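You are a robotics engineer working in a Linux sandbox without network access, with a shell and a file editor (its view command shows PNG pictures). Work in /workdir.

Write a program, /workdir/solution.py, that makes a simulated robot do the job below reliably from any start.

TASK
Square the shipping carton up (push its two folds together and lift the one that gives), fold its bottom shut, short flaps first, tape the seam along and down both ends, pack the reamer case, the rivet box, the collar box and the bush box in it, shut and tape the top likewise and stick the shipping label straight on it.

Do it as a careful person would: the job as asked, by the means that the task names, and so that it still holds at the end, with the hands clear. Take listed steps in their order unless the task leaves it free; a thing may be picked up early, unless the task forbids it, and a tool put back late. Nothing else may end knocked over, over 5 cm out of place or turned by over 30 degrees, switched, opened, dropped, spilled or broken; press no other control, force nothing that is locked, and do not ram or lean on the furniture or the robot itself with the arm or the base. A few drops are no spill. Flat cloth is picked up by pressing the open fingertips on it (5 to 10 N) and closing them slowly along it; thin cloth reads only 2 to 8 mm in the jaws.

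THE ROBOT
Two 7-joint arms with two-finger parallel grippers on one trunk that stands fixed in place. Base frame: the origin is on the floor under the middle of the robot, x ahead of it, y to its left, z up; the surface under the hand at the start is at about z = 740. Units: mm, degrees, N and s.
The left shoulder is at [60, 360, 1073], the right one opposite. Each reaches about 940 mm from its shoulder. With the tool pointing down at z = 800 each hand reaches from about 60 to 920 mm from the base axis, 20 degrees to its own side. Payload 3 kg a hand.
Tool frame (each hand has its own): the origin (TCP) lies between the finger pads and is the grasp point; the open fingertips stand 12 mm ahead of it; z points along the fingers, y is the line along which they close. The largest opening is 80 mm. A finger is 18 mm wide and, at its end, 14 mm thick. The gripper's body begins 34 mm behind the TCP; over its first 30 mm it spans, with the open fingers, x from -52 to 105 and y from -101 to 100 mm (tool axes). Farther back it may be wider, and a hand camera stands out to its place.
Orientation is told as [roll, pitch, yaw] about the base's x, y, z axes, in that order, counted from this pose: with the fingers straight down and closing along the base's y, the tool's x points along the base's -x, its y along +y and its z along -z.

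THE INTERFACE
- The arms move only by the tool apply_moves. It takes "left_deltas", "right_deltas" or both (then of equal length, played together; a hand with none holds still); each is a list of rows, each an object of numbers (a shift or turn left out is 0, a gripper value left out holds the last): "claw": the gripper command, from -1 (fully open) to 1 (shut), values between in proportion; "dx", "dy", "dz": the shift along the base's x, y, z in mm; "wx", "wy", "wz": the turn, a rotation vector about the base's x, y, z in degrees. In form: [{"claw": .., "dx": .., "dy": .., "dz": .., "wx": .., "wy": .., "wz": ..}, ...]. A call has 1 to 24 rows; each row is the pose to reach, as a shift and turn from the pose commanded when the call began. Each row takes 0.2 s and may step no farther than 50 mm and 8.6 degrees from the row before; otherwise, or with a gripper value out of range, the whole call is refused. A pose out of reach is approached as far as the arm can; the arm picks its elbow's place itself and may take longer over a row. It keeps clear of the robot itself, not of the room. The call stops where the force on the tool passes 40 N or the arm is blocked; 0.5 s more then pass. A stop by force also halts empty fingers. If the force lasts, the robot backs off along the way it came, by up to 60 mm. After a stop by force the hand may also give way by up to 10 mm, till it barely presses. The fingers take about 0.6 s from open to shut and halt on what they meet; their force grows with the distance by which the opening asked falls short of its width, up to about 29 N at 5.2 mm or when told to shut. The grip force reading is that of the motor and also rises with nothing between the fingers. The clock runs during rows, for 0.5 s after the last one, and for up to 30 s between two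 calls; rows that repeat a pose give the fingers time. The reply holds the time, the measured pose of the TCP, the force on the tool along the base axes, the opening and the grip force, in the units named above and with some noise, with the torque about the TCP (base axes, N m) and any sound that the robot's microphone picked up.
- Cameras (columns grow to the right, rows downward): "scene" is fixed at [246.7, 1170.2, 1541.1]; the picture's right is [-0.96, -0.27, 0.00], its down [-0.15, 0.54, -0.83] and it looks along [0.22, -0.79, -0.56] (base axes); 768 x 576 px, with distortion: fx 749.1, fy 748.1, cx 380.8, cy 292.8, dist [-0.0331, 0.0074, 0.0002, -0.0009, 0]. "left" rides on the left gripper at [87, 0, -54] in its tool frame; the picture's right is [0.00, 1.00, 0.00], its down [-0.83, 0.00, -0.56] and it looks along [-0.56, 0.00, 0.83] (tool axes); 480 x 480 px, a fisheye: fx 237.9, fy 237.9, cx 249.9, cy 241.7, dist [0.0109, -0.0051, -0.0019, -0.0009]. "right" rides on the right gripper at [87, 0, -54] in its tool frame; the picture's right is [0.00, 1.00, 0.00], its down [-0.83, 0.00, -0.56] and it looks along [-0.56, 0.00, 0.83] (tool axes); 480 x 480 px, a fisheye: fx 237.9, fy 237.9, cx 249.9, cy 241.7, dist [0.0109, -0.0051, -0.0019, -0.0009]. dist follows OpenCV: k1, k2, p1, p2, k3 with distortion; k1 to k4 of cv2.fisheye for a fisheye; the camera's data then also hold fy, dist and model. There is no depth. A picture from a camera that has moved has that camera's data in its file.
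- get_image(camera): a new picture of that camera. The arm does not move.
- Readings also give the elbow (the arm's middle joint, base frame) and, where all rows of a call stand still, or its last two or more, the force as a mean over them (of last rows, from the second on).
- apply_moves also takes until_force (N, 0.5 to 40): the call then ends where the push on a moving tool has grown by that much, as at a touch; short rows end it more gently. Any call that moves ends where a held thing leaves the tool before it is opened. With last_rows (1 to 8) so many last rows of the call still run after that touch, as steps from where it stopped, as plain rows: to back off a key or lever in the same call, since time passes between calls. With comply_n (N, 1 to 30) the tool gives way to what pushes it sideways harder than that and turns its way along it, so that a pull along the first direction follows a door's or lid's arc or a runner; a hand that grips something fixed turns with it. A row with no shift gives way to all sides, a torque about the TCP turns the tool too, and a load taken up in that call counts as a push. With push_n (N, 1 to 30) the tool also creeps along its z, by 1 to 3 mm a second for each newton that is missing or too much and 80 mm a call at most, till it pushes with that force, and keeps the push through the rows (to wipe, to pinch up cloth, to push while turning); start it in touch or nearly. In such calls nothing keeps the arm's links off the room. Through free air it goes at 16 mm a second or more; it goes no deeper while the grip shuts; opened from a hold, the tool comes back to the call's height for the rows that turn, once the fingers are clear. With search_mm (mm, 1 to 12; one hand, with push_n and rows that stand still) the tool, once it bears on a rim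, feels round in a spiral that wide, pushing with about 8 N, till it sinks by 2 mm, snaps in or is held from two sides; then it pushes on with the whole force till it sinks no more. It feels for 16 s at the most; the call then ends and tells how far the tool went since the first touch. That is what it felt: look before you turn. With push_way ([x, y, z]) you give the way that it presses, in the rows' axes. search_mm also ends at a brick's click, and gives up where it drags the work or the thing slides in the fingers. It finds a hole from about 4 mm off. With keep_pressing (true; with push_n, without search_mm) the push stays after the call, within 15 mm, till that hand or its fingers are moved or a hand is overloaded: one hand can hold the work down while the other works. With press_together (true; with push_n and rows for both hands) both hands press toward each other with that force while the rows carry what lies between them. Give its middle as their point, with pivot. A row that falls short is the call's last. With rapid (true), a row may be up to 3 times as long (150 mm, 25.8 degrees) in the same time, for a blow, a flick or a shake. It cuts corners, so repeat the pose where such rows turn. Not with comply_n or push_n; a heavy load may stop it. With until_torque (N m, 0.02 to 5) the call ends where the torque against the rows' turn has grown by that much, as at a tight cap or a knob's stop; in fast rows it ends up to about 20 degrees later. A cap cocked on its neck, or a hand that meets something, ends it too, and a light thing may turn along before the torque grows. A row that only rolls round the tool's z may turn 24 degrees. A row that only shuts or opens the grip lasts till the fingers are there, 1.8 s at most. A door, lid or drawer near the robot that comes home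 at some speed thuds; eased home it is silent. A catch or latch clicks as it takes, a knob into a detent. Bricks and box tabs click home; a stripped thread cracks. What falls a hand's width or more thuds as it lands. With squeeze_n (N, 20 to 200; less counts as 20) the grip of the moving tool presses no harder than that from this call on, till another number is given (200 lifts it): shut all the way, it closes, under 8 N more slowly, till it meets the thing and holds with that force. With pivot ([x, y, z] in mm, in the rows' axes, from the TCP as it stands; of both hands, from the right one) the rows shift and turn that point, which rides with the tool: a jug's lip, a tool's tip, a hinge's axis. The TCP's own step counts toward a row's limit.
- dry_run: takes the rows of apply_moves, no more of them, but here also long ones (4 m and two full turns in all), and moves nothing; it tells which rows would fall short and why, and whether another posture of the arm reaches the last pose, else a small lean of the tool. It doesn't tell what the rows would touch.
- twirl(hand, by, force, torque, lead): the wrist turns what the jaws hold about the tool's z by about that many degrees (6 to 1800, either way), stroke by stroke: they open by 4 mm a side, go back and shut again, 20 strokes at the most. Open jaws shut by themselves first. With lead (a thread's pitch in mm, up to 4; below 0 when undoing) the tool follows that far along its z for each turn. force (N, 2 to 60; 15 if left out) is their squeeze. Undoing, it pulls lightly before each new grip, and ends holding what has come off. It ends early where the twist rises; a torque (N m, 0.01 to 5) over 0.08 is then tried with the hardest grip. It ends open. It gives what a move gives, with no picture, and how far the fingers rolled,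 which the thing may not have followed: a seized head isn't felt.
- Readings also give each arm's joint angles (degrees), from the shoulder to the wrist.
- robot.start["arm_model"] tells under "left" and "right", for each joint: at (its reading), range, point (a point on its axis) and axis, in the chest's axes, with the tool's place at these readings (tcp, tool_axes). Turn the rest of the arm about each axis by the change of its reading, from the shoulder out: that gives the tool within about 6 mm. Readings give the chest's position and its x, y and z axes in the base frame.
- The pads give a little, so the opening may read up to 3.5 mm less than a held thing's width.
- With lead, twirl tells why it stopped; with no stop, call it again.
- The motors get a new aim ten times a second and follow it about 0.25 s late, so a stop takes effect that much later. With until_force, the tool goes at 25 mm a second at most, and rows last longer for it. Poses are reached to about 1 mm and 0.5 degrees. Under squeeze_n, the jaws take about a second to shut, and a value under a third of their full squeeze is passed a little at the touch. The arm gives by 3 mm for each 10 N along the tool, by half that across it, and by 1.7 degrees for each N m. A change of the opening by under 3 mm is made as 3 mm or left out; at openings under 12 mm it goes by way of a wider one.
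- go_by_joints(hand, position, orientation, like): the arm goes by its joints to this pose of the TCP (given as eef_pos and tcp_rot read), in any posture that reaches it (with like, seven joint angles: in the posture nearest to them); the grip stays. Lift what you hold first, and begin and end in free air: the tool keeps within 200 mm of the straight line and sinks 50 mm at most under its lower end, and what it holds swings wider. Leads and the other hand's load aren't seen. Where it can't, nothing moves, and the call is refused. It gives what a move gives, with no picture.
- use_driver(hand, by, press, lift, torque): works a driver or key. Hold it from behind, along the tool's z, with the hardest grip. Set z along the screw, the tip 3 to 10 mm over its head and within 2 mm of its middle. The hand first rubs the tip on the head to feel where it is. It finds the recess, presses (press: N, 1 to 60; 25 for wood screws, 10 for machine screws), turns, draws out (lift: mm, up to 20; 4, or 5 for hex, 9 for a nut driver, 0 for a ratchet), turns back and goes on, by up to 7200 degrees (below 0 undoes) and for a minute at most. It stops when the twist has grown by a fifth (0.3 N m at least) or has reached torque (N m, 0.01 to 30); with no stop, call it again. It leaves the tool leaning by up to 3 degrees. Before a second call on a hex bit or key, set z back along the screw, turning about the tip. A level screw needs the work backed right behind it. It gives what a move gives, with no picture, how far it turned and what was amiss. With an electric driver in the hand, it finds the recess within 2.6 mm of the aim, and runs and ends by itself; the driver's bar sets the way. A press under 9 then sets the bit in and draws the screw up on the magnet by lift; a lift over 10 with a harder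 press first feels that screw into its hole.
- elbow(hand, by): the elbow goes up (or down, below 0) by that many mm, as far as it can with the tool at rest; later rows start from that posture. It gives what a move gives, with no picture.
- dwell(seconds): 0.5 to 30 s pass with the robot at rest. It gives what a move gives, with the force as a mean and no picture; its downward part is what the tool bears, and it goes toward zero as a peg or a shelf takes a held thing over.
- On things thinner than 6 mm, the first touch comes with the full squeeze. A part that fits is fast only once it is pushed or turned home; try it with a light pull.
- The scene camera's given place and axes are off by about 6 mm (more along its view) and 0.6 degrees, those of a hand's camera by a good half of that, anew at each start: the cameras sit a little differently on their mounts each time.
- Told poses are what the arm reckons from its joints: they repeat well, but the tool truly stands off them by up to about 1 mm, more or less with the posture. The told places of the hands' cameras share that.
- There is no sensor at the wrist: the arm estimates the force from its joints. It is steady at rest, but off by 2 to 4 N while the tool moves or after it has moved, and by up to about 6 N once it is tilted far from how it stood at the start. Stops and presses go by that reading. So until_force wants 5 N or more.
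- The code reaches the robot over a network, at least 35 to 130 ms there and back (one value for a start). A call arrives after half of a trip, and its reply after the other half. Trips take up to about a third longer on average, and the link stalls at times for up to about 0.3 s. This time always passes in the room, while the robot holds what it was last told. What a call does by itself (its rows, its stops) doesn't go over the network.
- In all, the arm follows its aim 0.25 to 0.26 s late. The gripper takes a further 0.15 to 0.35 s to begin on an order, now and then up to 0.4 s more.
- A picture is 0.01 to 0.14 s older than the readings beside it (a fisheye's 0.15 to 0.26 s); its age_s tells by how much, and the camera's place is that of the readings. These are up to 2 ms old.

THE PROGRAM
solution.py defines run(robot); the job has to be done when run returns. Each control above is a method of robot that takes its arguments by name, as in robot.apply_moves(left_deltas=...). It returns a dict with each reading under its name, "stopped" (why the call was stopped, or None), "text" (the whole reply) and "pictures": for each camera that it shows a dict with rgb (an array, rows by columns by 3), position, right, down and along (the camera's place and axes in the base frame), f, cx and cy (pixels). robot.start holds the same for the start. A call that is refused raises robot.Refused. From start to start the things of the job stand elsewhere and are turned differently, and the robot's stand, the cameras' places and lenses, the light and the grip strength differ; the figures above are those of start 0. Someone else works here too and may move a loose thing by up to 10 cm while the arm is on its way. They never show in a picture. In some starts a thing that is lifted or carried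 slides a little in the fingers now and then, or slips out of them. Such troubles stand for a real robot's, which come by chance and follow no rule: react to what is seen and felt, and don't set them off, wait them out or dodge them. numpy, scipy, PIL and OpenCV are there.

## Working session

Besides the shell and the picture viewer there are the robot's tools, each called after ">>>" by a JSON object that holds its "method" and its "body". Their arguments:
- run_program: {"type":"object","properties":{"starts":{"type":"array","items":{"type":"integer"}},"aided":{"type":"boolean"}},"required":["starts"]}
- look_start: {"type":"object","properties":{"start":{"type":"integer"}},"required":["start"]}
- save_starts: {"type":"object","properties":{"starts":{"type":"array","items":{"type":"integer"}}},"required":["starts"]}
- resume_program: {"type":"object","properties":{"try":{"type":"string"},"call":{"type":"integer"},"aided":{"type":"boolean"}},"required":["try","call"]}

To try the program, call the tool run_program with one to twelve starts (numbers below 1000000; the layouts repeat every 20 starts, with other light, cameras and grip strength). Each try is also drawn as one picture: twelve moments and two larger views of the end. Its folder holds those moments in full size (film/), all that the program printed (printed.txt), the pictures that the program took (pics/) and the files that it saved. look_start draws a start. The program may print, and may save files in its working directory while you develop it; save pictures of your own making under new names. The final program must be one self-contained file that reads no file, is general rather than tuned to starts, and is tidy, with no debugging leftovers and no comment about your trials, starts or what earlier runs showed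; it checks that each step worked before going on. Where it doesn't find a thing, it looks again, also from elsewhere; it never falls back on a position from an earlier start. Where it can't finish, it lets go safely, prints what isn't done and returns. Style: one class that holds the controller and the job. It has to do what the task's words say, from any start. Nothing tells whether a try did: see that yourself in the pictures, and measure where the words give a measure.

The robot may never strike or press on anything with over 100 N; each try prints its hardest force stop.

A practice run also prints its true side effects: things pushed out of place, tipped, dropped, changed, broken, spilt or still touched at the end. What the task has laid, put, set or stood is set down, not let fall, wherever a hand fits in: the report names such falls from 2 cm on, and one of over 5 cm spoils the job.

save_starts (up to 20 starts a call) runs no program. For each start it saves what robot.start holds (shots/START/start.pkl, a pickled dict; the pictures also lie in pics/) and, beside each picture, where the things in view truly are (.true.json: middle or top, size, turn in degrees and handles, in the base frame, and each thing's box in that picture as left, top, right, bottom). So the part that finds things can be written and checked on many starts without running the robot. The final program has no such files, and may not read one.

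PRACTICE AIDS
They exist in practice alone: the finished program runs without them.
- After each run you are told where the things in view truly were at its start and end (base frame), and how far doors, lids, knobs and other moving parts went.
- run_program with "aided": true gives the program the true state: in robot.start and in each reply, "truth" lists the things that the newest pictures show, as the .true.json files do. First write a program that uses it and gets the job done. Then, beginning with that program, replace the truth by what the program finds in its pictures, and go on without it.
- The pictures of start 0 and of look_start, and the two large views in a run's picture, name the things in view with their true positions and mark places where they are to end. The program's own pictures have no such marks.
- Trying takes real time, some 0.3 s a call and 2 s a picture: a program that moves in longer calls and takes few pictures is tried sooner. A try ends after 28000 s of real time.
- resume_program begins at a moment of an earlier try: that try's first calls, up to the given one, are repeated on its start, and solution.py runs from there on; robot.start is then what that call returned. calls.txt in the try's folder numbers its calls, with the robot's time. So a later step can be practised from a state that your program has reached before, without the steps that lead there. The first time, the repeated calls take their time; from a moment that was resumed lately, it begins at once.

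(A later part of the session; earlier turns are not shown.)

View /tmp/a.png

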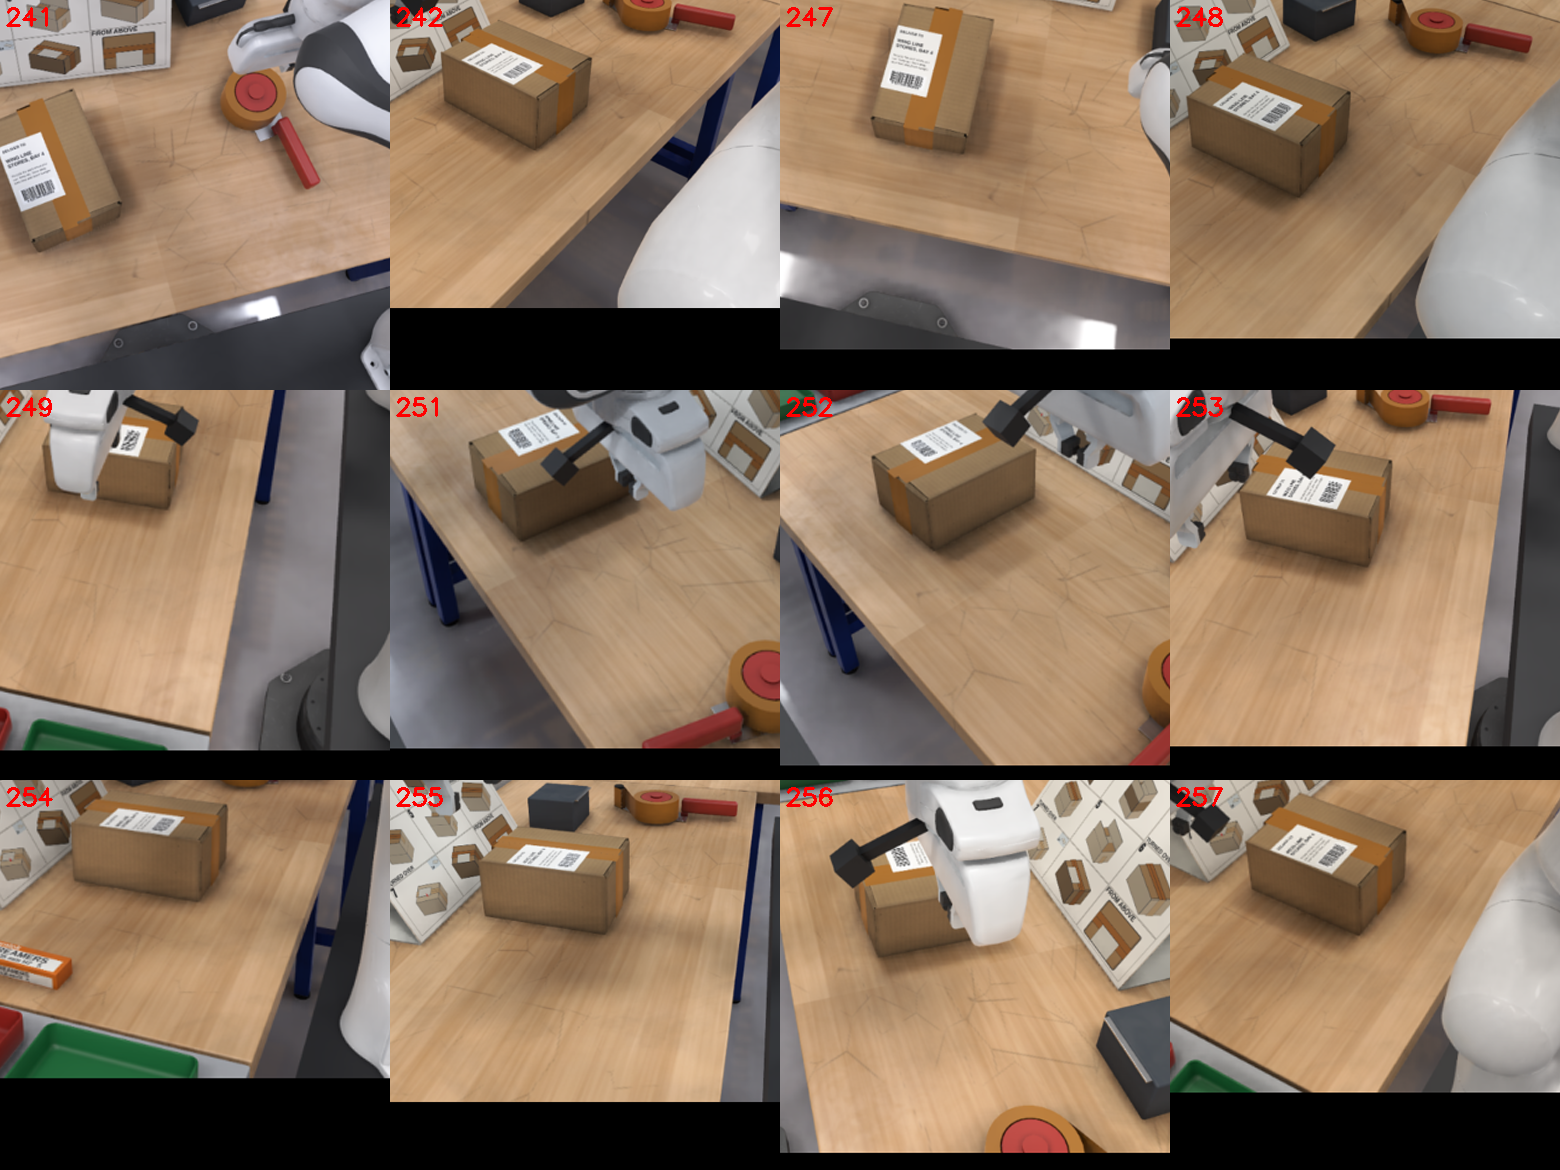

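>>> {"method": "run_program", "body": {"starts": [260,263,264,265,266,270,274,277,278,279,281,282], "aided": true}}

```text
start 260: the program ran to its end; ended at 902 s after 433 calls; force stops 0; side effects: none; picture: runs/100_start260/film.png
truly, at the start (base frame, mm): shipping carton middle [502.0, 198.0, 742.0], turned -80.0 degrees; reamer case middle [762.0, 32.0, 752.0], turned -178.0 degrees; shipping carton inside top [459.0, 190.0, 818.0], turned -80.0 degrees; rivet box middle [483.0, 490.0, 758.0], turned 35.0 degrees; collar box middle [728.0, 250.0, 758.0], turned 88.0 degrees; bush box middle [656.0, 422.0, 757.0], turned 131.0 degrees; shipping label middle [786.0, -208.0, 815.0], turned -75.0 degrees; shipping carton back wall middle [529.0, 50.0, 751.0], turned to 178.0 degrees (shut 90.0, open 0.0); shipping carton back top flap middle [617.0, 66.0, 751.0], turned to 0.0 degrees (shut 90.0, open 0.0); shipping carton back bottom flap middle [442.0, 34.0, 751.0], turned to 0.0 degrees (shut 90.0, open 0.0); red tape gun middle [553.0, -261.0, 769.0], turned 18.0 degrees; shipping carton front top flap middle [590.0, 214.0, 742.0], turned to 0.0 degrees (shut 90.0, open 0.0); shipping carton front bottom flap middle [415.0, 182.0, 742.0], turned to 0.0 degrees (shut 90.0, open 0.0); shipping carton left wall middle [497.0, 227.0, 748.0], turned to 2.0 degrees (shut 90.0, open 0.0); shipping carton left top flap middle [581.0, 242.0, 748.0], turned to 0.0 degrees (shut 90.0, open 0.0); shipping carton left bottom flap middle [413.0, 212.0, 748.0], turned to 0.0 degrees (shut 90.0, open 0.0)
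truly, at the end (base frame, mm): shipping carton middle [517.0, 227.0, 792.0], turned 5.0 degrees; shipping label middle [523.0, 191.0, 846.0], turned -86.0 degrees; red tape gun middle [550.0, -261.0, 769.0], turned 19.0 degrees; shipping carton front top flap middle [520.0, 189.0, 843.0], turned to 90.1 degrees (shut 90.0, open 0.0); shipping carton back top flap middle [532.0, 112.0, 843.0], turned to 89.8 degrees (shut 90.0, open 0.0); shipping carton back wall middle [536.0, 74.0, 792.0], turned to 92.2 degrees (shut 90.0, open 0.0); shipping carton left top flap middle [458.0, 146.0, 839.0], turned to 89.8 degrees (shut 90.0, open 0.0); green tray middle [492.0, 753.0, 757.0], turned -90.0 degrees; shipping carton right top flap middle [595.0, 155.0, 839.0], turned to 89.8 degrees (shut 90.0, open 0.0); shipping carton left wall middle [420.0, 141.0, 792.0], turned to 87.8 degrees (shut 90.0, open 0.0); label feeder middle [811.0, -201.0, 777.0], turned -75.0 degrees; shipping carton right wall middle [633.0, 160.0, 792.0], turned to 87.8 degrees (shut 90.0, open 0.0)
truly, parts that move: shipping carton back wall turns from 90 (shut) to 0 (open) degrees: 178 at the start, 45 to 178 on the way, 92.2 at the end; shipping carton back top flap turns from 90 (shut) to 0 (open) degrees: 0 at the start, -89.1 to 90.2 on the way, 89.8 at the end; shipping carton back bottom flap turns from 90 (shut) to 0 (open) degrees: 0 at the start, -88.8 to 90.2 on the way, 90 at the end; shipping carton front top flap turns from 90 (shut) to 0 (open) degrees: 0 at the start, -88.2 to 90.2 on the way, 90.1 at the end; shipping carton front bottom flap turns from 90 (shut) to 0 (open) degrees: 0 at the start, -89.3 to 90.2 on the way, 90 at the end; shipping carton left wall turns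 from 90 (shut) to 0 (open) degrees: 2 at the start, 2 to 135 on the way, 87.8 at the end; shipping carton left top flap turns from 90 (shut) to 0 (open) degrees: 0 at the start, 0 to 100.1 on the way, 89.8 at the end; shipping carton left bottom flap turns from 90 (shut) to 0 (open) degrees: 0 at the start, 0 to 101.3 on the way, 89.7 at the end
Trouble: stopped in row 12 (right hand): the held thing left the tool
Trouble: stopped in row 5 (right hand): the held thing left the tool
The carton is packed, taped and labelled.

start 263: the program ran to its end; ended at 848 s after 408 calls; force stops 0; side effects: none; picture: runs/100_start263/film.png
truly, at the start (base frame, mm): shipping carton middle [402.0, 20.0, 742.0], turned -90.0 degrees; reamer case middle [592.0, 120.0, 752.0], turned 67.0 degrees; shipping carton inside top [357.0, 20.0, 818.0], turned -90.0 degrees; rivet box middle [389.0, 286.0, 758.0], turned -100.0 degrees; collar box middle [243.0, 345.0, 758.0], turned -82.0 degrees; bush box middle [592.0, 274.0, 757.0], turned 96.0 degrees; shipping label middle [627.0, -335.0, 815.0], turned -90.0 degrees; label feeder middle [653.0, -335.0, 777.0], turned -90.0 degrees; shipping carton back top flap middle [491.0, -130.0, 751.0], turned to 0.0 degrees (shut 90.0, open 0.0); shipping carton right top flap middle [487.0, -160.0, 744.0], turned to -0.0 degrees (shut 90.0, open 0.0); shipping carton left wall middle [402.0, 50.0, 748.0], turned to 2.0 degrees (shut 90.0, open 0.0); shipping carton left top flap middle [487.0, 50.0, 748.0], turned to 0.0 degrees (shut 90.0, open 0.0); leaflet middle [781.0, 15.0, 873.0], turned -90.0 degrees; shipping carton left bottom flap middle [317.0, 50.0, 748.0], turned to 0.0 degrees (shut 90.0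, open 0.0); shipping carton front top flap middle [491.0, 20.0, 742.0], turned to 0.0 degrees (shut 90.0, open 0.0); shipping carton back wall middle [402.0, -130.0, 751.0], turned to 178.0 degrees (shut 90.0, open 0.0)
truly, at the end (base frame, mm): shipping carton middle [523.0, 119.0, 792.0], turned -1.0 degrees; shipping label middle [525.0, 79.0, 845.0], turned -91.0 degrees; red tape gun middle [407.0, -424.0, 769.0], turned 1.0 degrees; label feeder middle [653.0, -335.0, 777.0], turned -90.0 degrees; shipping carton front top flap middle [522.0, 80.0, 843.0], turned to 90.0 degrees (shut 90.0, open 0.0); shipping carton back top flap middle [524.0, 3.0, 843.0], turned to 89.8 degrees (shut 90.0, open 0.0); shipping carton back wall middle [523.0, -35.0, 792.0], turned to 91.5 degrees (shut 90.0, open 0.0); shipping carton left top flap middle [455.0, 44.0, 839.0], turned to 89.7 degrees (shut 90.0, open 0.0); red tray middle [547.0, 650.0, 757.0], turned -90.0 degrees; shipping carton right top flap middle [592.0, 39.0, 839.0], turned to 89.7 degrees (shut 90.0, open 0.0); shipping carton left wall middle [416.0, 44.0, 792.0], turned to 88.5 degrees (shut 90.0, open 0.0); green tray middle [342.0, 653.0, 757.0], turned -90.0 degrees
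truly, parts that move: shipping carton back top flap turns from 90 (shut) to 0 (open) degrees: 0 at the start, -89.7 to 90.1 on the way, 89.8 at the end; shipping carton right top flap turns from 90 (shut) to 0 (open) degrees: -0 at the start, -0 to 100.3 on the way, 89.7 at the end; shipping carton left wall turns from 90 (shut) to 0 (open) degrees: 2 at the start, 2 to 135 on the way, 88.5 at the end; shipping carton left top flap turns from 90 (shut) to 0 (open) degrees: 0 at the start, -0.6 to 101.4 on the way, 89.7 at the end; shipping carton left bottom flap turns from 90 (shut) to 0 (open) degrees: 0 at the start, 0 to 103.2 on the way, 89.7 at the end; shipping carton front top flap turns from 90 (shut) to 0 (open) degrees: 0 at the start, -89.2 to 90.1 on the way, 90 at the end; shipping carton back wall turns from 90 (shut) to 0 (open) degrees: 178 at the start, 45 to 178 on the way, 91.5 at the end; shipping carton right wall turns from 90 (shut) to 0 (open) degrees: 2 at the start, 2 to 135 on the way, 88.5 at the end
Trouble: the fingers did not close on the bush box
The carton is packed, taped and labelled.

start 264: the program ran to its end; ended at 930 s after 444 calls; force stops 0; side effects: none; picture: runs/100_start264/film.png
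truly, at the start (base frame, mm): shipping carton middle [429.0, -42.0, 742.0], turned -76.0 degrees; reamer case middle [604.0, 289.0, 752.0], turned -170.0 degrees; shipping carton inside top [386.0, -53.0, 818.0], turned -76.0 degrees; rivet box middle [383.0, 137.0, 758.0], turned 111.0 degrees; collar box middle [507.0, 164.0, 758.0], turned -145.0 degrees; bush box middle [408.0, 261.0, 757.0], turned 104.0 degrees; shipping label middle [696.0, -331.0, 815.0], turned -95.0 degrees; shipping carton back top flap middle [552.0, -165.0, 751.0], turned to 0.0 degrees (shut 90.0, open 0.0); leaflet middle [799.0, -10.0, 873.0], turned -91.0 degrees; shipping carton right top flap middle [556.0, -196.0, 744.0], turned to -0.0 degrees (shut 90.0, open 0.0); label feeder middle [721.0, -333.0, 777.0], turned -95.0 degrees; shipping carton back wall middle [466.0, -187.0, 751.0], turned to 178.0 degrees (shut 90.0, open 0.0); shipping carton right wall middle [474.0, -217.0, 744.0], turned to 2.0 degrees (shut 90.0, open 0.0); shipping carton front top flap middle [515.0, -20.0, 742.0], turned to 0.0 degrees (shut 90.0, open 0.0); shipping carton left top flap middle [504.0, 8.0, 748.0], turned to 0.0 degrees (shut 90.0, open 0.0); green tray middle [442.0, 603.0, 757.0], turned -90.0 degrees
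truly, at the end (base frame, mm): shipping carton middle [541.0, 126.0, 792.0], turned 0.0 degrees; shipping label middle [537.0, 88.0, 845.0], turned -89.0 degrees; shipping carton front top flap middle [541.0, 87.0, 843.0], turned to 90.0 degrees (shut 90.0, open 0.0); red tape gun middle [511.0, -523.0, 769.0], turned -8.0 degrees; label feeder middle [721.0, -333.0, 777.0], turned -95.0 degrees; shipping carton back top flap middle [542.0, 10.0, 843.0], turned to 89.7 degrees (shut 90.0, open 0.0); green tray middle [442.0, 603.0, 757.0], turned -90.0 degrees; shipping carton back wall middle [542.0, -28.0, 792.0], turned to 90.2 degrees (shut 90.0, open 0.0); shipping carton left top flap middle [473.0, 48.0, 839.0], turned to 89.7 degrees (shut 90.0, open 0.0); red tray middle [647.0, 600.0, 757.0], turned -90.0 degrees; shipping carton right top flap middle [610.0, 49.0, 839.0], turned to 89.7 degrees (shut 90.0, open 0.0); shipping carton left wall middle [435.0, 48.0, 792.0], turned to 89.8 degrees (shut 90.0, open 0.0)
truly, parts that move: shipping carton back top flap turns from 90 (shut) to 0 (open) degrees: 0 at the start, -89.7 to 90.1 on the way, 89.7 at the end; shipping carton right top flap turns from 90 (shut) to 0 (open) degrees: -0 at the start, -0 to 99.4 on the way, 89.7 at the end; shipping carton back wall turns from 90 (shut) to 0 (open) degrees: 178 at the start, 45.4 to 178 on the way, 90.2 at the end; shipping carton right wall turns from 90 (shut) to 0 (open) degrees: 2 at the start, 2 to 134.6 on the way, 89.8 at the end; shipping carton front top flap turns from 90 (shut) to 0 (open) degrees: 0 at the start, -89.1 to 90.1 on the way, 90 at the end; shipping carton left top flap turns from 90 (shut) to 0 (open) degrees: 0 at the start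, -1.5 to 101.2 on the way, 89.7 at the end; shipping carton back bottom flap turns from 90 (shut) to 0 (open) degrees: 0 at the start, -90.6 to 90.3 on the way, 90 at the end; shipping carton right bottom flap turns from 90 (shut) to 0 (open) degrees: -0 at the start, -0 to 103.3 on the way, 89.7 at the end
Trouble: stopped in row 7 (left hand): the held thing left the tool
The carton is packed, taped and labelled.

start 265: the program ran to its end; ended at 853 s after 390 calls; force stops 0; side effects: none; picture: runs/100_start265/film.png
truly, at the start (base frame, mm): shipping carton middle [549.0, -183.0, 742.0], turned -81.0 degrees; reamer case middle [434.0, 62.0, 752.0], turned 56.0 degrees; shipping carton inside top [505.0, -189.0, 818.0], turned -81.0 degrees; rivet box middle [572.0, -14.0, 758.0], turned 167.0 degrees; collar box middle [620.0, 143.0, 758.0], turned 136.0 degrees; bush box middle [455.0, 328.0, 757.0], turned 78.0 degrees; shipping label middle [818.0, -415.0, 815.0], turned -89.0 degrees; shipping carton back bottom flap middle [484.0, -344.0, 751.0], turned to 0.0 degrees (shut 90.0, open 0.0); shipping carton front bottom flap middle [462.0, -196.0, 742.0], turned to 0.0 degrees (shut 90.0, open 0.0); shipping carton back wall middle [572.0, -331.0, 751.0], turned to 178.0 degrees (shut 90.0, open 0.0); shipping carton left bottom flap middle [461.0, -166.0, 748.0], turned to 0.0 degrees (shut 90.0, open 0.0); shipping carton left wall middle [545.0, -153.0, 748.0], turned to 2.0 degrees (shut 90.0, open 0.0); shipping carton back top flap middle [660.0, -317.0, 751.0], turned to 0.0 degrees (shut 90.0, open 0.0); shipping carton front top flap middle [637.0, -169.0, 742.0], turned to 0.0 degrees (shut 90.0, open 0.0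); shipping carton left top flap middle [629.0, -140.0, 748.0], turned to 0.0 degrees (shut 90.0, open 0.0); red tape gun middle [576.0, -500.0, 769.0], turned -15.0 degrees
truly, at the end (base frame, mm): shipping carton middle [559.0, 80.0, 792.0], turned -1.0 degrees; shipping label middle [564.0, 40.0, 846.0], turned -91.0 degrees; red tape gun middle [576.0, -498.0, 769.0], turned -14.0 degrees; shipping carton front top flap middle [559.0, 41.0, 843.0], turned to 90.0 degrees (shut 90.0, open 0.0); green tray middle [492.0, 553.0, 757.0], turned -90.0 degrees; shipping carton back top flap middle [563.0, -36.0, 843.0], turned to 89.7 degrees (shut 90.0, open 0.0); shipping carton back wall middle [562.0, -74.0, 792.0], turned to 92.4 degrees (shut 90.0, open 0.0); shipping carton left top flap middle [492.0, 5.0, 839.0], turned to 89.7 degrees (shut 90.0, open 0.0); shipping carton left wall middle [454.0, 5.0, 792.0], turned to 87.6 degrees (shut 90.0, open 0.0); shipping carton right top flap middle [629.0, 0.0, 839.0], turned to 89.7 degrees (shut 90.0, open 0.0); red tray middle [697.0, 550.0, 757.0], turned -90.0 degrees; shipping carton front bottom flap middle [559.0, 41.0, 742.0], turned to 90.0 degrees (shut 90.0, open 0.0)
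truly, parts that move: shipping carton back bottom flap turns from 90 (shut) to 0 (open) degrees: 0 at the start, -90.1 to 90.3 on the way, 90 at the end; shipping carton front bottom flap turns from 90 (shut) to 0 (open) degrees: 0 at the start, -89.5 to 90.3 on the way, 90 at the end; shipping carton back wall turns from 90 (shut) to 0 (open) degrees: 178 at the start, 45.6 to 178 on the way, 92.4 at the end; shipping carton left bottom flap turns from 90 (shut) to 0 (open) degrees: 0 at the start, 0 to 102.1 on the way, 89.7 at the end; shipping carton left wall turns from 90 (shut) to 0 (open) degrees: 2 at the start, 2 to 134.4 on the way, 87.6 at the end; shipping carton back top flap turns from 90 (shut) to 0 (open) degrees: 0 at the start, -88.1 to 90.1 on the way, 89.7 at the end; shipping carton front top flap turns from 90 (shut) to 0 (open) degrees: 0 at the start, -88.4 to 90.1 on the way, 90 at the end; shipping carton left top flap turns from 90 (shut) to 0 (open) degrees: 0 at the start, 0 to 99.1 on the way, 89.7 at the end
The carton is packed, taped and labelled.

start 266: the program ran to its end; ended at 871 s after 406 calls; force stops 0; side effects: none; picture: runs/100_start266/film.png
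truly, at the start (base frame, mm): shipping carton middle [427.0, -86.0, 742.0], turned -88.0 degrees; reamer case middle [657.0, 74.0, 752.0], turned 139.0 degrees; shipping carton inside top [382.0, -88.0, 818.0], turned -88.0 degrees; rivet box middle [408.0, 181.0, 758.0], turned 128.0 degrees; collar box middle [636.0, 186.0, 758.0], turned 132.0 degrees; bush box middle [507.0, 168.0, 757.0], turned -17.0 degrees; shipping label middle [677.0, -385.0, 815.0], turned -90.0 degrees; shipping carton back top flap middle [521.0, -233.0, 751.0], turned to 0.0 degrees (shut 90.0, open 0.0); label feeder middle [703.0, -385.0, 777.0], turned -90.0 degrees; shipping carton back wall middle [432.0, -236.0, 751.0], turned to 178.0 degrees (shut 90.0, open 0.0); red tape gun middle [461.0, -475.0, 769.0], turned 0.0 degrees; shipping carton back bottom flap middle [344.0, -239.0, 751.0], turned to 0.0 degrees (shut 90.0, open 0.0); shipping carton front top flap middle [516.0, -83.0, 742.0], turned to 0.0 degrees (shut 90.0, open 0.0); shipping carton left top flap middle [511.0, -53.0, 748.0], turned to 0.0 degrees (shut 90.0, open 0.0); shipping carton left wall middle [426.0, -56.0, 748.0], turned to 2.0 degrees (shut 90.0, open 0.0); shipping carton front bottom flap middle [338.0, -90.0, 742.0], turned to 0.0 degrees (shut 90.0, open 0.0)
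truly, at the end (base frame, mm): shipping carton middle [559.0, 81.0, 792.0], turned -2.0 degrees; shipping label middle [557.0, 43.0, 845.0], turned -92.0 degrees; red tape gun middle [457.0, -474.0, 769.0], turned 0.0 degrees; label feeder middle [703.0, -385.0, 777.0], turned -90.0 degrees; shipping carton front top flap middle [558.0, 43.0, 843.0], turned to 90.0 degrees (shut 90.0, open 0.0); shipping carton back top flap middle [560.0, -34.0, 843.0], turned to 89.7 degrees (shut 90.0, open 0.0); shipping carton back wall middle [559.0, -73.0, 792.0], turned to 91.7 degrees (shut 90.0, open 0.0); shipping carton left top flap middle [490.0, 7.0, 839.0], turned to 89.7 degrees (shut 90.0, open 0.0); green tray middle [392.0, 603.0, 757.0], turned -90.0 degrees; red tray middle [597.0, 600.0, 757.0], turned -90.0 degrees; shipping carton left wall middle [452.0, 7.0, 792.0], turned to 88.3 degrees (shut 90.0, open 0.0); shipping carton right top flap middle [628.0, 1.0, 839.0], turned to 89.7 degrees (shut 90.0, open 0.0)
truly, parts that move: shipping carton back top flap turns from 90 (shut) to 0 (open) degrees: 0 at the start, -89.1 to 90.1 on the way, 89.7 at the end; shipping carton back wall turns from 90 (shut) to 0 (open) degrees: 178 at the start, 45.1 to 178 on the way, 91.7 at the end; shipping carton back bottom flap turns from 90 (shut) to 0 (open) degrees: 0 at the start, -90.8 to 90.1 on the way, 90 at the end; shipping carton front top flap turns from 90 (shut) to 0 (open) degrees: 0 at the start, -89.6 to 90.1 on the way, 90 at the end; shipping carton left top flap turns from 90 (shut) to 0 (open) degrees: 0 at the start, -1.5 to 101.2 on the way, 89.7 at the end; shipping carton left wall turns from 90 (shut) to 0 (open) degrees: 2 at the start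, 2 to 134.9 on the way, 88.3 at the end; shipping carton front bottom flap turns from 90 (shut) to 0 (open) degrees: 0 at the start, -89.5 to 90.2 on the way, 90 at the end; shipping carton left bottom flap turns from 90 (shut) to 0 (open) degrees: 0 at the start, 0 to 103 on the way, 89.7 at the end
The carton is packed, taped and labelled.

start 270: the program ran to its end; ended at 844 s after 391 calls; force stops 0; side effects: none; picture: runs/100_start270/film.png
truly, at the start (base frame, mm): reamer case middle [553.0, 458.0, 752.0], turned -26.0 degrees; shipping carton inside top [517.0, 10.0, 818.0], turned -138.0 degrees; rivet box middle [421.0, 272.0, 758.0], turned 112.0 degrees; collar box middle [565.0, 241.0, 758.0], turned 65.0 degrees; bush box middle [425.0, 373.0, 757.0], turned 178.0 degrees; shipping label middle [730.0, -305.0, 815.0], turned -105.0 degrees; shipping carton back top flap middle [496.0, -190.0, 751.0], turned to 0.0 degrees (shut 90.0, open 0.0); shipping carton right top flap middle [471.0, -207.0, 744.0], turned to -0.0 degrees (shut 90.0, open 0.0); shipping carton back wall middle [436.0, -124.0, 751.0], turned to 178.0 degrees (shut 90.0, open 0.0); shipping carton front top flap middle [607.0, -90.0, 742.0], turned to 0.0 degrees (shut 90.0, open 0.0); shipping carton left top flap middle [627.0, -66.0, 748.0], turned to 0.0 degrees (shut 90.0, open 0.0); shipping carton right wall middle [413.0, -144.0, 744.0], turned to 2.0 degrees (shut 90.0, open 0.0); shipping carton left wall middle [570.0, -3.0, 748.0], turned to 2.0 degrees (shut 90.0, open 0.0); shipping carton left bottom flap middle [513.0, 60.0, 748.0], turned to 0.0 degrees (shut 90.0, open 0.0); red tape gun middle [505.0, -390.0, 769.0], turned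 1.0 degrees; shipping carton back bottom flap middle [376.0, -58.0, 751.0], turned to 0.0 degrees (shut 90.0, open 0.0)
truly, at the end (base frame, mm): shipping carton middle [553.0, 122.0, 792.0], turned 0.0 degrees; shipping label middle [555.0, 81.0, 845.0], turned -90.0 degrees; red tape gun middle [503.0, -388.0, 769.0], turned 1.0 degrees; shipping carton front top flap middle [553.0, 83.0, 843.0], turned to 90.0 degrees (shut 90.0, open 0.0); shipping carton back top flap middle [557.0, 6.0, 843.0], turned to 89.7 degrees (shut 90.0, open 0.0); shipping carton back wall middle [557.0, -32.0, 792.0], turned to 91.7 degrees (shut 90.0, open 0.0); label feeder middle [755.0, -311.0, 777.0], turned -105.0 degrees; shipping carton left top flap middle [486.0, 46.0, 839.0], turned to 89.7 degrees (shut 90.0, open 0.0); shipping carton right top flap middle [623.0, 44.0, 839.0], turned to 89.7 degrees (shut 90.0, open 0.0); shipping carton left wall middle [448.0, 45.0, 792.0], turned to 88.3 degrees (shut 90.0, open 0.0); shipping carton back bottom flap middle [557.0, 6.0, 742.0], turned to 90.0 degrees (shut 90.0, open 0.0); green tray middle [442.0, 703.0, 757.0], turned -90.0 degrees
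truly, parts that move: shipping carton back top flap turns from 90 (shut) to 0 (open) degrees: 0 at the start, -88.6 to 90 on the way, 89.7 at the end; shipping carton right top flap turns from 90 (shut) to 0 (open) degrees: -0 at the start, -0.1 to 96.9 on the way, 89.7 at the end; shipping carton back wall turns from 90 (shut) to 0 (open) degrees: 178 at the start, 45.3 to 178 on the way, 91.7 at the end; shipping carton front top flap turns from 90 (shut) to 0 (open) degrees: 0 at the start, -88.1 to 90.1 on the way, 90 at the end; shipping carton left top flap turns from 90 (shut) to 0 (open) degrees: 0 at the start, -0.4 to 100.5 on the way, 89.7 at the end; shipping carton right wall turns from 90 (shut) to 0 (open) degrees: 2 at the start, 2 to 134.7 on the way, 88.3 at the end; shipping carton left wall turns from 90 (shut) to 0 (open) degrees: 2 at the start, 2 to 134.7 on the way, 88.3 at the end; shipping carton left bottom flap turns from 90 (shut) to 0 (open) degrees: 0 at the start, 0 to 101.2 on the way, 89.7 at the end
Trouble: stopped in row 3 (left hand): the held thing left the tool
The carton is packed, taped and labelled.

start 274: the program ran to its end; ended at 963 s after 471 calls; force stops 0; side effects: none; picture: runs/100_start274/film.png
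truly, at the start (base frame, mm): shipping carton middle [377.0, -59.0, 742.0], turned -89.0 degrees; reamer case middle [457.0, 288.0, 752.0], turned -137.0 degrees; shipping carton inside top [333.0, -60.0, 818.0], turned -89.0 degrees; rivet box middle [578.0, 226.0, 758.0], turned -101.0 degrees; collar box middle [308.0, 158.0, 758.0], turned -179.0 degrees; bush box middle [329.0, 259.0, 757.0], turned 126.0 degrees; shipping label middle [651.0, -352.0, 815.0], turned -121.0 degrees; shipping carton back top flap middle [469.0, -207.0, 751.0], turned to 0.0 degrees (shut 90.0, open 0.0); label feeder middle [674.0, -366.0, 777.0], turned -121.0 degrees; shipping carton front top flap middle [466.0, -58.0, 742.0], turned to 0.0 degrees (shut 90.0, open 0.0); shipping carton back wall middle [380.0, -209.0, 751.0], turned to 178.0 degrees (shut 90.0, open 0.0); shipping carton left top flap middle [462.0, -28.0, 748.0], turned to 0.0 degrees (shut 90.0, open 0.0); leaflet middle [734.0, 62.0, 873.0], turned -91.0 degrees; red tape gun middle [412.0, -432.0, 769.0], turned 13.0 degrees; shipping carton left wall middle [377.0, -29.0, 748.0], turned to 2.0 degrees (shut 90.0, open 0.0); shipping carton back bottom flap middle [291.0, -210.0, 751.0], turned to 0.0 degrees (shut 90.0, open 0.0)
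truly, at the end (base frame, mm): shipping carton middle [478.0, 147.0, 792.0], turned 0.0 degrees; shipping label middle [479.0, 106.0, 845.0], turned -89.0 degrees; red tape gun middle [413.0, -431.0, 769.0], turned 13.0 degrees; label feeder middle [674.0, -366.0, 777.0], turned -121.0 degrees; shipping carton front top flap middle [478.0, 108.0, 843.0], turned to 90.2 degrees (shut 90.0, open 0.0); shipping carton back top flap middle [484.0, 31.0, 843.0], turned to 89.9 degrees (shut 90.0, open 0.0); red tray middle [547.0, 600.0, 757.0], turned -90.0 degrees; shipping carton back wall middle [483.0, -7.0, 792.0], turned to 92.5 degrees (shut 90.0, open 0.0); shipping carton left top flap middle [412.0, 72.0, 839.0], turned to 89.9 degrees (shut 90.0, open 0.0); shipping carton right top flap middle [549.0, 68.0, 839.0], turned to 89.9 degrees (shut 90.0, open 0.0); shipping carton left wall middle [374.0, 70.0, 792.0], turned to 87.5 degrees (shut 90.0, open 0.0); shipping carton right wall middle [587.0, 69.0, 792.0], turned to 87.5 degrees (shut 90.0, open 0.0)
truly, parts that move: shipping carton back top flap turns from 90 (shut) to 0 (open) degrees: 0 at the start, -89.3 to 90.3 on the way, 89.9 at the end; shipping carton front top flap turns from 90 (shut) to 0 (open) degrees: 0 at the start, -89.6 to 90.3 on the way, 90.2 at the end; shipping carton back wall turns from 90 (shut) to 0 (open) degrees: 178 at the start, 45 to 178 on the way, 92.5 at the end; shipping carton left top flap turns from 90 (shut) to 0 (open) degrees: 0 at the start, -2.4 to 102 on the way, 89.9 at the end; shipping carton left wall turns from 90 (shut) to 0 (open) degrees: 2 at the start, 2 to 135 on the way, 87.5 at the end; shipping carton back bottom flap turns from 90 (shut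) to 0 (open) degrees: 0 at the start, -90.7 to 90.3 on the way, 90 at the end; shipping carton left bottom flap turns from 90 (shut) to 0 (open) degrees: 0 at the start, 0 to 103 on the way, 89.7 at the end; shipping carton front bottom flap turns from 90 (shut) to 0 (open) degrees: 0 at the start, -89.6 to 90.3 on the way, 90.1 at the end
Trouble: stopped in row 3 (left hand): the held thing left the tool
Trouble: stopped in row 3 (left hand): the held thing left the tool
The carton is packed, taped and labelled.

start 277: the program ran to its end; ended at 902 s after 428 calls; force stops 0; side effects: none; picture: runs/100_start277/film.png
truly, at the start (base frame, mm): shipping carton middle [488.0, -132.0, 742.0], turned -110.0 degrees; reamer case middle [564.0, 84.0, 752.0], turned -72.0 degrees; shipping carton inside top [446.0, -117.0, 818.0], turned -110.0 degrees; rivet box middle [341.0, 49.0, 758.0], turned 167.0 degrees; collar box middle [389.0, 264.0, 758.0], turned -48.0 degrees; bush box middle [541.0, 223.0, 757.0], turned 17.0 degrees; shipping label middle [672.0, -452.0, 815.0], turned -80.0 degrees; shipping carton back top flap middle [522.0, -303.0, 751.0], turned to 0.0 degrees (shut 90.0, open 0.0); label feeder middle [698.0, -448.0, 777.0], turned -80.0 degrees; shipping carton back wall middle [438.0, -273.0, 751.0], turned to 178.0 degrees (shut 90.0, open 0.0); shipping carton front top flap middle [572.0, -162.0, 742.0], turned to 0.0 degrees (shut 90.0, open 0.0); shipping carton left top flap middle [579.0, -132.0, 748.0], turned to 0.0 degrees (shut 90.0, open 0.0); leaflet middle [739.0, -42.0, 873.0], turned -92.0 degrees; red tape gun middle [392.0, -500.0, 769.0], turned 7.0 degrees; shipping carton left bottom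 flap middle [418.0, -75.0, 748.0], turned to 0.0 degrees (shut 90.0, open 0.0); shipping carton left wall middle [499.0, -103.0, 748.0], turned to 2.0 degrees (shut 90.0, open 0.0)
truly, at the end (base frame, mm): shipping carton middle [477.0, 150.0, 792.0], turned 0.0 degrees; shipping label middle [478.0, 111.0, 845.0], turned -90.0 degrees; red tray middle [547.0, 550.0, 757.0], turned -90.0 degrees; shipping carton front top flap middle [477.0, 112.0, 843.0], turned to 90.2 degrees (shut 90.0, open 0.0); green tray middle [342.0, 553.0, 757.0], turned -90.0 degrees; red tape gun middle [389.0, -498.0, 769.0], turned 7.0 degrees; shipping carton back top flap middle [481.0, 34.0, 843.0], turned to 89.9 degrees (shut 90.0, open 0.0); shipping carton back wall middle [481.0, -4.0, 792.0], turned to 92.1 degrees (shut 90.0, open 0.0); label feeder middle [698.0, -448.0, 777.0], turned -80.0 degrees; shipping carton left top flap middle [410.0, 75.0, 839.0], turned to 89.9 degrees (shut 90.0, open 0.0); shipping carton right top flap middle [548.0, 71.0, 839.0], turned to 89.9 degrees (shut 90.0, open 0.0); leaflet middle [739.0, -42.0, 873.0], turned -92.0 degrees; shipping carton left wall middle [372.0, 74.0, 792.0], turned to 87.9 degrees (shut 90.0, open 0.0); shipping carton right wall middle [586.0, 72.0, 792.0], turned to 87.9 degrees (shut 90.0, open 0.0)
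truly, parts that move: shipping carton back top flap turns from 90 (shut) to 0 (open) degrees: 0 at the start, -89 to 90.3 on the way, 89.9 at the end; shipping carton back wall turns from 90 (shut) to 0 (open) degrees: 178 at the start, 45.2 to 178 on the way, 92.1 at the end; shipping carton front top flap turns from 90 (shut) to 0 (open) degrees: 0 at the start, -89.8 to 90.3 on the way, 90.2 at the end; shipping carton left top flap turns from 90 (shut) to 0 (open) degrees: 0 at the start, -0.5 to 102.1 on the way, 89.9 at the end; shipping carton left bottom flap turns from 90 (shut) to 0 (open) degrees: 0 at the start, 0 to 101.7 on the way, 89.7 at the end; shipping carton left wall turns from 90 (shut) to 0 (open) degrees: 2 at the start, 2 to 134.8 on the way, 87.9 at the end; shipping carton back bottom flap turns from 90 (shut) to 0 (open) degrees: 0 at the start, -89.7 to 90.3 on the way, 90 at the end; shipping carton front bottom flap turns from 90 (shut) to 0 (open) degrees: 0 at the start, -90.4 to 90.3 on the way, 90 at the end
Trouble: stopped in row 3 (left hand): the held thing left the tool
The carton is packed, taped and labelled.

start 278: the program ran to its end; ended at 868 s after 389 calls; force stops 0; side effects: none; picture: runs/100_start278/film.png
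truly, at the start (base frame, mm): shipping carton middle [414.0, -50.0, 742.0], turned -104.0 degrees; reamer case middle [625.0, -40.0, 752.0], turned -93.0 degrees; shipping carton inside top [371.0, -39.0, 818.0], turned -104.0 degrees; rivet box middle [544.0, 151.0, 758.0], turned -99.0 degrees; collar box middle [365.0, 202.0, 758.0], turned 81.0 degrees; bush box middle [469.0, 248.0, 757.0], turned -94.0 degrees; shipping label middle [646.0, -398.0, 815.0], turned -59.0 degrees; shipping carton back top flap middle [464.0, -217.0, 751.0], turned to 0.0 degrees (shut 90.0, open 0.0); shipping carton back wall middle [378.0, -195.0, 751.0], turned to 178.0 degrees (shut 90.0, open 0.0); red tape gun middle [391.0, -455.0, 769.0], turned -4.0 degrees; label feeder middle [669.0, -385.0, 777.0], turned -59.0 degrees; shipping carton front top flap middle [500.0, -71.0, 742.0], turned to 0.0 degrees (shut 90.0, open 0.0); shipping carton back bottom flap middle [292.0, -174.0, 751.0], turned to 0.0 degrees (shut 90.0, open 0.0); shipping carton left top flap middle [504.0, -41.0, 748.0], turned to 0.0 degrees (shut 90.0, open 0.0); shipping carton left wall middle [421.0, -20.0, 748.0], turned to 2.0 degrees (shut 90.0, open 0.0); leaflet middle [791.0, -69.0, 873.0], turned -89.0 degrees
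truly, at the end (base frame, mm): shipping carton middle [528.0, 110.0, 792.0], turned -2.0 degrees; shipping label middle [529.0, 69.0, 845.0], turned -91.0 degrees; red tape gun middle [387.0, -455.0, 769.0], turned -3.0 degrees; label feeder middle [669.0, -385.0, 777.0], turned -59.0 degrees; shipping carton front top flap middle [527.0, 72.0, 843.0], turned to 90.0 degrees (shut 90.0, open 0.0); shipping carton back top flap middle [531.0, -6.0, 843.0], turned to 89.7 degrees (shut 90.0, open 0.0); shipping carton back wall middle [530.0, -44.0, 792.0], turned to 92.3 degrees (shut 90.0, open 0.0); red tray middle [547.0, 600.0, 757.0], turned -90.0 degrees; shipping carton left top flap middle [460.0, 36.0, 839.0], turned to 89.7 degrees (shut 90.0, open 0.0); green tray middle [342.0, 603.0, 757.0], turned -90.0 degrees; shipping carton right top flap middle [598.0, 30.0, 839.0], turned to 89.7 degrees (shut 90.0, open 0.0); shipping carton left wall middle [422.0, 36.0, 792.0], turned to 87.7 degrees (shut 90.0, open 0.0)
truly, parts that move: shipping carton back top flap turns from 90 (shut) to 0 (open) degrees: 0 at the start, -89.7 to 90.1 on the way, 89.7 at the end; shipping carton back wall turns from 90 (shut) to 0 (open) degrees: 178 at the start, 45.3 to 178 on the way, 92.3 at the end; shipping carton front top flap turns from 90 (shut) to 0 (open) degrees: 0 at the start, -88.5 to 90.1 on the way, 90 at the end; shipping carton back bottom flap turns from 90 (shut) to 0 (open) degrees: 0 at the start, -90.4 to 90.3 on the way, 90 at the end; shipping carton left top flap turns from 90 (shut) to 0 (open) degrees: 0 at the start, -0.4 to 100.5 on the way, 89.7 at the end; shipping carton left wall turns from 90 (shut) to 0 (open) degrees: 2 at the start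, 2 to 134.7 on the way, 87.7 at the end; shipping carton left bottom flap turns from 90 (shut) to 0 (open) degrees: 0 at the start, 0 to 102 on the way, 89.7 at the end; shipping carton front bottom flap turns from 90 (shut) to 0 (open) degrees: 0 at the start, -89.8 to 90.3 on the way, 90 at the end
The carton is packed, taped and labelled.

start 279: the program ran to its end; ended at 810 s after 361 calls; force stops 0; side effects: none; picture: runs/100_start279/film.png
truly, at the start (base frame, mm): shipping carton middle [424.0, 18.0, 742.0], turned -74.0 degrees; reamer case middle [582.0, 239.0, 752.0], turned -124.0 degrees; shipping carton inside top [381.0, 6.0, 818.0], turned -74.0 degrees; rivet box middle [332.0, 197.0, 758.0], turned -38.0 degrees; collar box middle [526.0, 371.0, 758.0], turned -50.0 degrees; bush box middle [339.0, 395.0, 757.0], turned 139.0 degrees; shipping label middle [698.0, -368.0, 815.0], turned -98.0 degrees; shipping carton back top flap middle [550.0, -102.0, 751.0], turned to 0.0 degrees (shut 90.0, open 0.0); label feeder middle [724.0, -372.0, 777.0], turned -98.0 degrees; shipping carton back wall middle [464.0, -126.0, 751.0], turned to 178.0 degrees (shut 90.0, open 0.0); leaflet middle [800.0, 27.0, 873.0], turned -98.0 degrees; red tape gun middle [442.0, -398.0, 769.0], turned -5.0 degrees; shipping carton back bottom flap middle [379.0, -150.0, 751.0], turned to 0.0 degrees (shut 90.0, open 0.0); shipping carton left top flap middle [498.0, 70.0, 748.0], turned to 0.0 degrees (shut 90.0, open 0.0); shipping carton left wall middle [416.0, 47.0, 748.0], turned to 2.0 degrees (shut 90.0, open 0.0); shipping carton front top flap middle [509.0, 42.0, 742.0], turned to 0.0 degrees (shut 90.0, open 0.0)
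truly, at the end (base frame, mm): shipping carton middle [519.0, 123.0, 792.0], turned -1.0 degrees; shipping label middle [524.0, 84.0, 845.0], turned -90.0 degrees; red tape gun middle [440.0, -396.0, 769.0], turned -4.0 degrees; shipping carton front top flap middle [518.0, 85.0, 843.0], turned to 90.2 degrees (shut 90.0, open 0.0); shipping carton back top flap middle [524.0, 8.0, 843.0], turned to 89.9 degrees (shut 90.0, open 0.0); shipping carton back wall middle [524.0, -30.0, 792.0], turned to 92.5 degrees (shut 90.0, open 0.0); label feeder middle [724.0, -372.0, 777.0], turned -98.0 degrees; shipping carton left top flap middle [452.0, 49.0, 839.0], turned to 89.9 degrees (shut 90.0, open 0.0); shipping carton right top flap middle [590.0, 44.0, 839.0], turned to 89.9 degrees (shut 90.0, open 0.0); green tray middle [392.0, 653.0, 757.0], turned -90.0 degrees; red tray middle [597.0, 650.0, 757.0], turned -90.0 degrees; shipping carton left wall middle [414.0, 47.0, 792.0], turned to 87.5 degrees (shut 90.0, open 0.0)
truly, parts that move: shipping carton back top flap turns from 90 (shut) to 0 (open) degrees: 0 at the start, -89.1 to 90.3 on the way, 89.9 at the end; shipping carton back wall turns from 90 (shut) to 0 (open) degrees: 178 at the start, 45.3 to 178 on the way, 92.5 at the end; shipping carton back bottom flap turns from 90 (shut) to 0 (open) degrees: 0 at the start, -90.3 to 90.3 on the way, 90 at the end; shipping carton left top flap turns from 90 (shut) to 0 (open) degrees: 0 at the start, 0 to 99.7 on the way, 89.9 at the end; shipping carton left wall turns from 90 (shut) to 0 (open) degrees: 2 at the start, 2 to 134.7 on the way, 87.5 at the end; shipping carton front top flap turns from 90 (shut) to 0 (open) degrees: 0 at the start,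 -89.1 to 90.3 on the way, 90.2 at the end; shipping carton left bottom flap turns from 90 (shut) to 0 (open) degrees: 0 at the start, 0 to 103.2 on the way, 89.7 at the end; shipping carton right wall turns from 90 (shut) to 0 (open) degrees: 2 at the start, 2 to 134.7 on the way, 87.5 at the end
The carton is packed, taped and labelled.

start 281: the program ran to its end; ended at 883 s after 425 calls; force stops 0; side effects: none; picture: runs/100_start281/film.png
truly, at the start (base frame, mm): shipping carton middle [405.0, 57.0, 742.0], turned -107.0 degrees; reamer case middle [430.0, 303.0, 752.0], turned 146.0 degrees; shipping carton inside top [362.0, 70.0, 818.0], turned -107.0 degrees; rivet box middle [280.0, 281.0, 758.0], turned -52.0 degrees; collar box middle [592.0, 346.0, 758.0], turned 5.0 degrees; bush box middle [379.0, 450.0, 757.0], turned -23.0 degrees; shipping label middle [756.0, -206.0, 815.0], turned -83.0 degrees; shipping carton left top flap middle [495.0, 61.0, 748.0], turned to 0.0 degrees (shut 90.0, open 0.0); shipping carton front top flap middle [490.0, 31.0, 742.0], turned to 0.0 degrees (shut 90.0, open 0.0); shipping carton left wall middle [413.0, 85.0, 748.0], turned to 2.0 degrees (shut 90.0, open 0.0); shipping carton back top flap middle [446.0, -113.0, 751.0], turned to 0.0 degrees (shut 90.0, open 0.0); leaflet middle [771.0, 102.0, 873.0], turned -97.0 degrees; shipping carton back wall middle [361.0, -87.0, 751.0], turned to 178.0 degrees (shut 90.0, open 0.0); red tape gun middle [515.0, -232.0, 769.0], turned 7.0 degrees; shipping carton left bottom flap middle [332.0, 110.0, 748.0], turned to 0.0 degrees (shut 90.0, open 0.0); shipping carton front bottom flap middle [320.0, 82.0, 742.0], turned to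 0.0 degrees (shut 90.0, open 0.0)
truly, at the end (base frame, mm): shipping carton middle [476.0, 240.0, 792.0], turned 9.0 degrees; shipping label middle [484.0, 203.0, 846.0], turned -82.0 degrees; red tape gun middle [512.0, -234.0, 769.0], turned 8.0 degrees; shipping carton front top flap middle [482.0, 202.0, 843.0], turned to 90.2 degrees (shut 90.0, open 0.0); shipping carton back top flap middle [499.0, 127.0, 843.0], turned to 90.0 degrees (shut 90.0, open 0.0); shipping carton back wall middle [504.0, 89.0, 792.0], turned to 92.0 degrees (shut 90.0, open 0.0); shipping carton right top flap middle [558.0, 174.0, 839.0], turned to 89.9 degrees (shut 90.0, open 0.0); red tray middle [547.0, 750.0, 757.0], turned -90.0 degrees; shipping carton left top flap middle [422.0, 155.0, 839.0], turned to 89.9 degrees (shut 90.0, open 0.0); label feeder middle [781.0, -202.0, 777.0], turned -83.0 degrees; green tray middle [342.0, 753.0, 757.0], turned -90.0 degrees; shipping carton right wall middle [596.0, 181.0, 792.0], turned to 88.0 degrees (shut 90.0, open 0.0); shipping carton left wall middle [385.0, 148.0, 792.0], turned to 88.0 degrees (shut 90.0, open 0.0); shipping carton front bottom flap middle [482.0, 202.0, 742.0], turned to 90.0 degrees (shut 90.0, open 0.0)
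truly, parts that move: shipping carton left top flap turns from 90 (shut) to 0 (open) degrees: 0 at the start, 0 to 100.9 on the way, 89.9 at the end; shipping carton front top flap turns from 90 (shut) to 0 (open) degrees: 0 at the start, -89.2 to 90.3 on the way, 90.2 at the end; shipping carton left wall turns from 90 (shut) to 0 (open) degrees: 2 at the start, 2 to 134.6 on the way, 88 at the end; shipping carton back top flap turns from 90 (shut) to 0 (open) degrees: 0 at the start, -89.5 to 90.3 on the way, 90 at the end; shipping carton back wall turns from 90 (shut) to 0 (open) degrees: 178 at the start, 45.4 to 178 on the way, 92 at the end; shipping carton left bottom flap turns from 90 (shut) to 0 (open) degrees: 0 at the start, 0 to 101.8 on the way, 89.7 at the end; shipping carton front bottom flap turns from 90 (shut) to 0 (open) degrees: 0 at the start, -90.4 to 90.3 on the way, 90 at the end; shipping carton back bottom flap turns from 90 (shut) to 0 (open) degrees: 0 at the start, -90.6 to 90.3 on the way, 90 at the end
Trouble: stopped in row 3 (left hand): the held thing left the tool
The carton is packed, taped and labelled.

start 282: the program ran to its end; ended at 902 s after 438 calls; force stops 0; side effects: none; picture: runs/100_start282/film.png
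truly, at the start (base frame, mm): shipping carton middle [438.0, -53.0, 742.0], turned -66.0 degrees; reamer case middle [593.0, 319.0, 752.0], turned -127.0 degrees; shipping carton inside top [397.0, -71.0, 818.0], turned -66.0 degrees; rivet box middle [438.0, 159.0, 758.0], turned 101.0 degrees; collar box middle [526.0, 186.0, 758.0], turned -107.0 degrees; bush box middle [456.0, 360.0, 757.0], turned -80.0 degrees; shipping label middle [730.0, -368.0, 815.0], turned -97.0 degrees; shipping carton back wall middle [499.0, -190.0, 751.0], turned to 178.0 degrees (shut 90.0, open 0.0); shipping carton back bottom flap middle [418.0, -226.0, 751.0], turned to 0.0 degrees (shut 90.0, open 0.0); shipping carton back top flap middle [580.0, -153.0, 751.0], turned to 0.0 degrees (shut 90.0, open 0.0); red tape gun middle [511.0, -447.0, 769.0], turned 14.0 degrees; shipping carton front bottom flap middle [357.0, -89.0, 742.0], turned to 0.0 degrees (shut 90.0, open 0.0); shipping carton left wall middle [425.0, -25.0, 748.0], turned to 2.0 degrees (shut 90.0, open 0.0); shipping carton front top flap middle [519.0, -16.0, 742.0], turned to 0.0 degrees (shut 90.0, open 0.0); shipping carton left bottom flap middle [348.0, -60.0, 748.0], turned to 0.0 degrees (shut 90.0, open 0.0); shipping carton left top flap middle [503.0, 9.0, 748.0], turned to 0.0 degrees (shut 90.0, open 0.0)
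truly, at the end (base frame, mm): shipping carton middle [558.0, 91.0, 792.0], turned -2.0 degrees; shipping label middle [562.0, 53.0, 845.0], turned -92.0 degrees; red tape gun middle [509.0, -445.0, 769.0], turned 15.0 degrees; shipping carton front top flap middle [557.0, 53.0, 843.0], turned to 90.0 degrees (shut 90.0, open 0.0); shipping carton back top flap middle [560.0, -25.0, 843.0], turned to 89.7 degrees (shut 90.0, open 0.0); shipping carton back wall middle [558.0, -63.0, 792.0], turned to 92.0 degrees (shut 90.0, open 0.0); shipping carton left top flap middle [490.0, 17.0, 839.0], turned to 89.7 degrees (shut 90.0, open 0.0); label feeder middle [757.0, -371.0, 777.0], turned -97.0 degrees; green tray middle [442.0, 603.0, 757.0], turned -90.0 degrees; shipping carton left wall middle [452.0, 17.0, 792.0], turned to 88.0 degrees (shut 90.0, open 0.0); shipping carton right top flap middle [627.0, 11.0, 839.0], turned to 89.7 degrees (shut 90.0, open 0.0); red tray middle [647.0, 600.0, 757.0], turned -90.0 degrees
truly, parts that move: shipping carton back wall turns from 90 (shut) to 0 (open) degrees: 178 at the start, 45.1 to 178 on the way, 92 at the end; shipping carton back bottom flap turns from 90 (shut) to 0 (open) degrees: 0 at the start, -89.8 to 90.1 on the way, 90 at the end; shipping carton back top flap turns from 90 (shut) to 0 (open) degrees: 0 at the start, -88.5 to 90.1 on the way, 89.7 at the end; shipping carton front bottom flap turns from 90 (shut) to 0 (open) degrees: 0 at the start, -90.1 to 90.1 on the way, 90 at the end; shipping carton left wall turns from 90 (shut) to 0 (open) degrees: 2 at the start, 2 to 134.9 on the way, 88 at the end; shipping carton front top flap turns from 90 (shut) to 0 (open) degrees: 0 at the start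, -88.9 to 90.1 on the way, 90 at the end; shipping carton left bottom flap turns from 90 (shut) to 0 (open) degrees: 0 at the start, 0 to 101.1 on the way, 89.7 at the end; shipping carton left top flap turns from 90 (shut) to 0 (open) degrees: 0 at the start, 0 to 100.2 on the way, 89.7 at the end
Trouble: stopped in row 3 (left hand): the held thing left the tool
Trouble: stopped in row 3 (left hand): the held thing left the tool
The carton is packed, taped and labelled.
```

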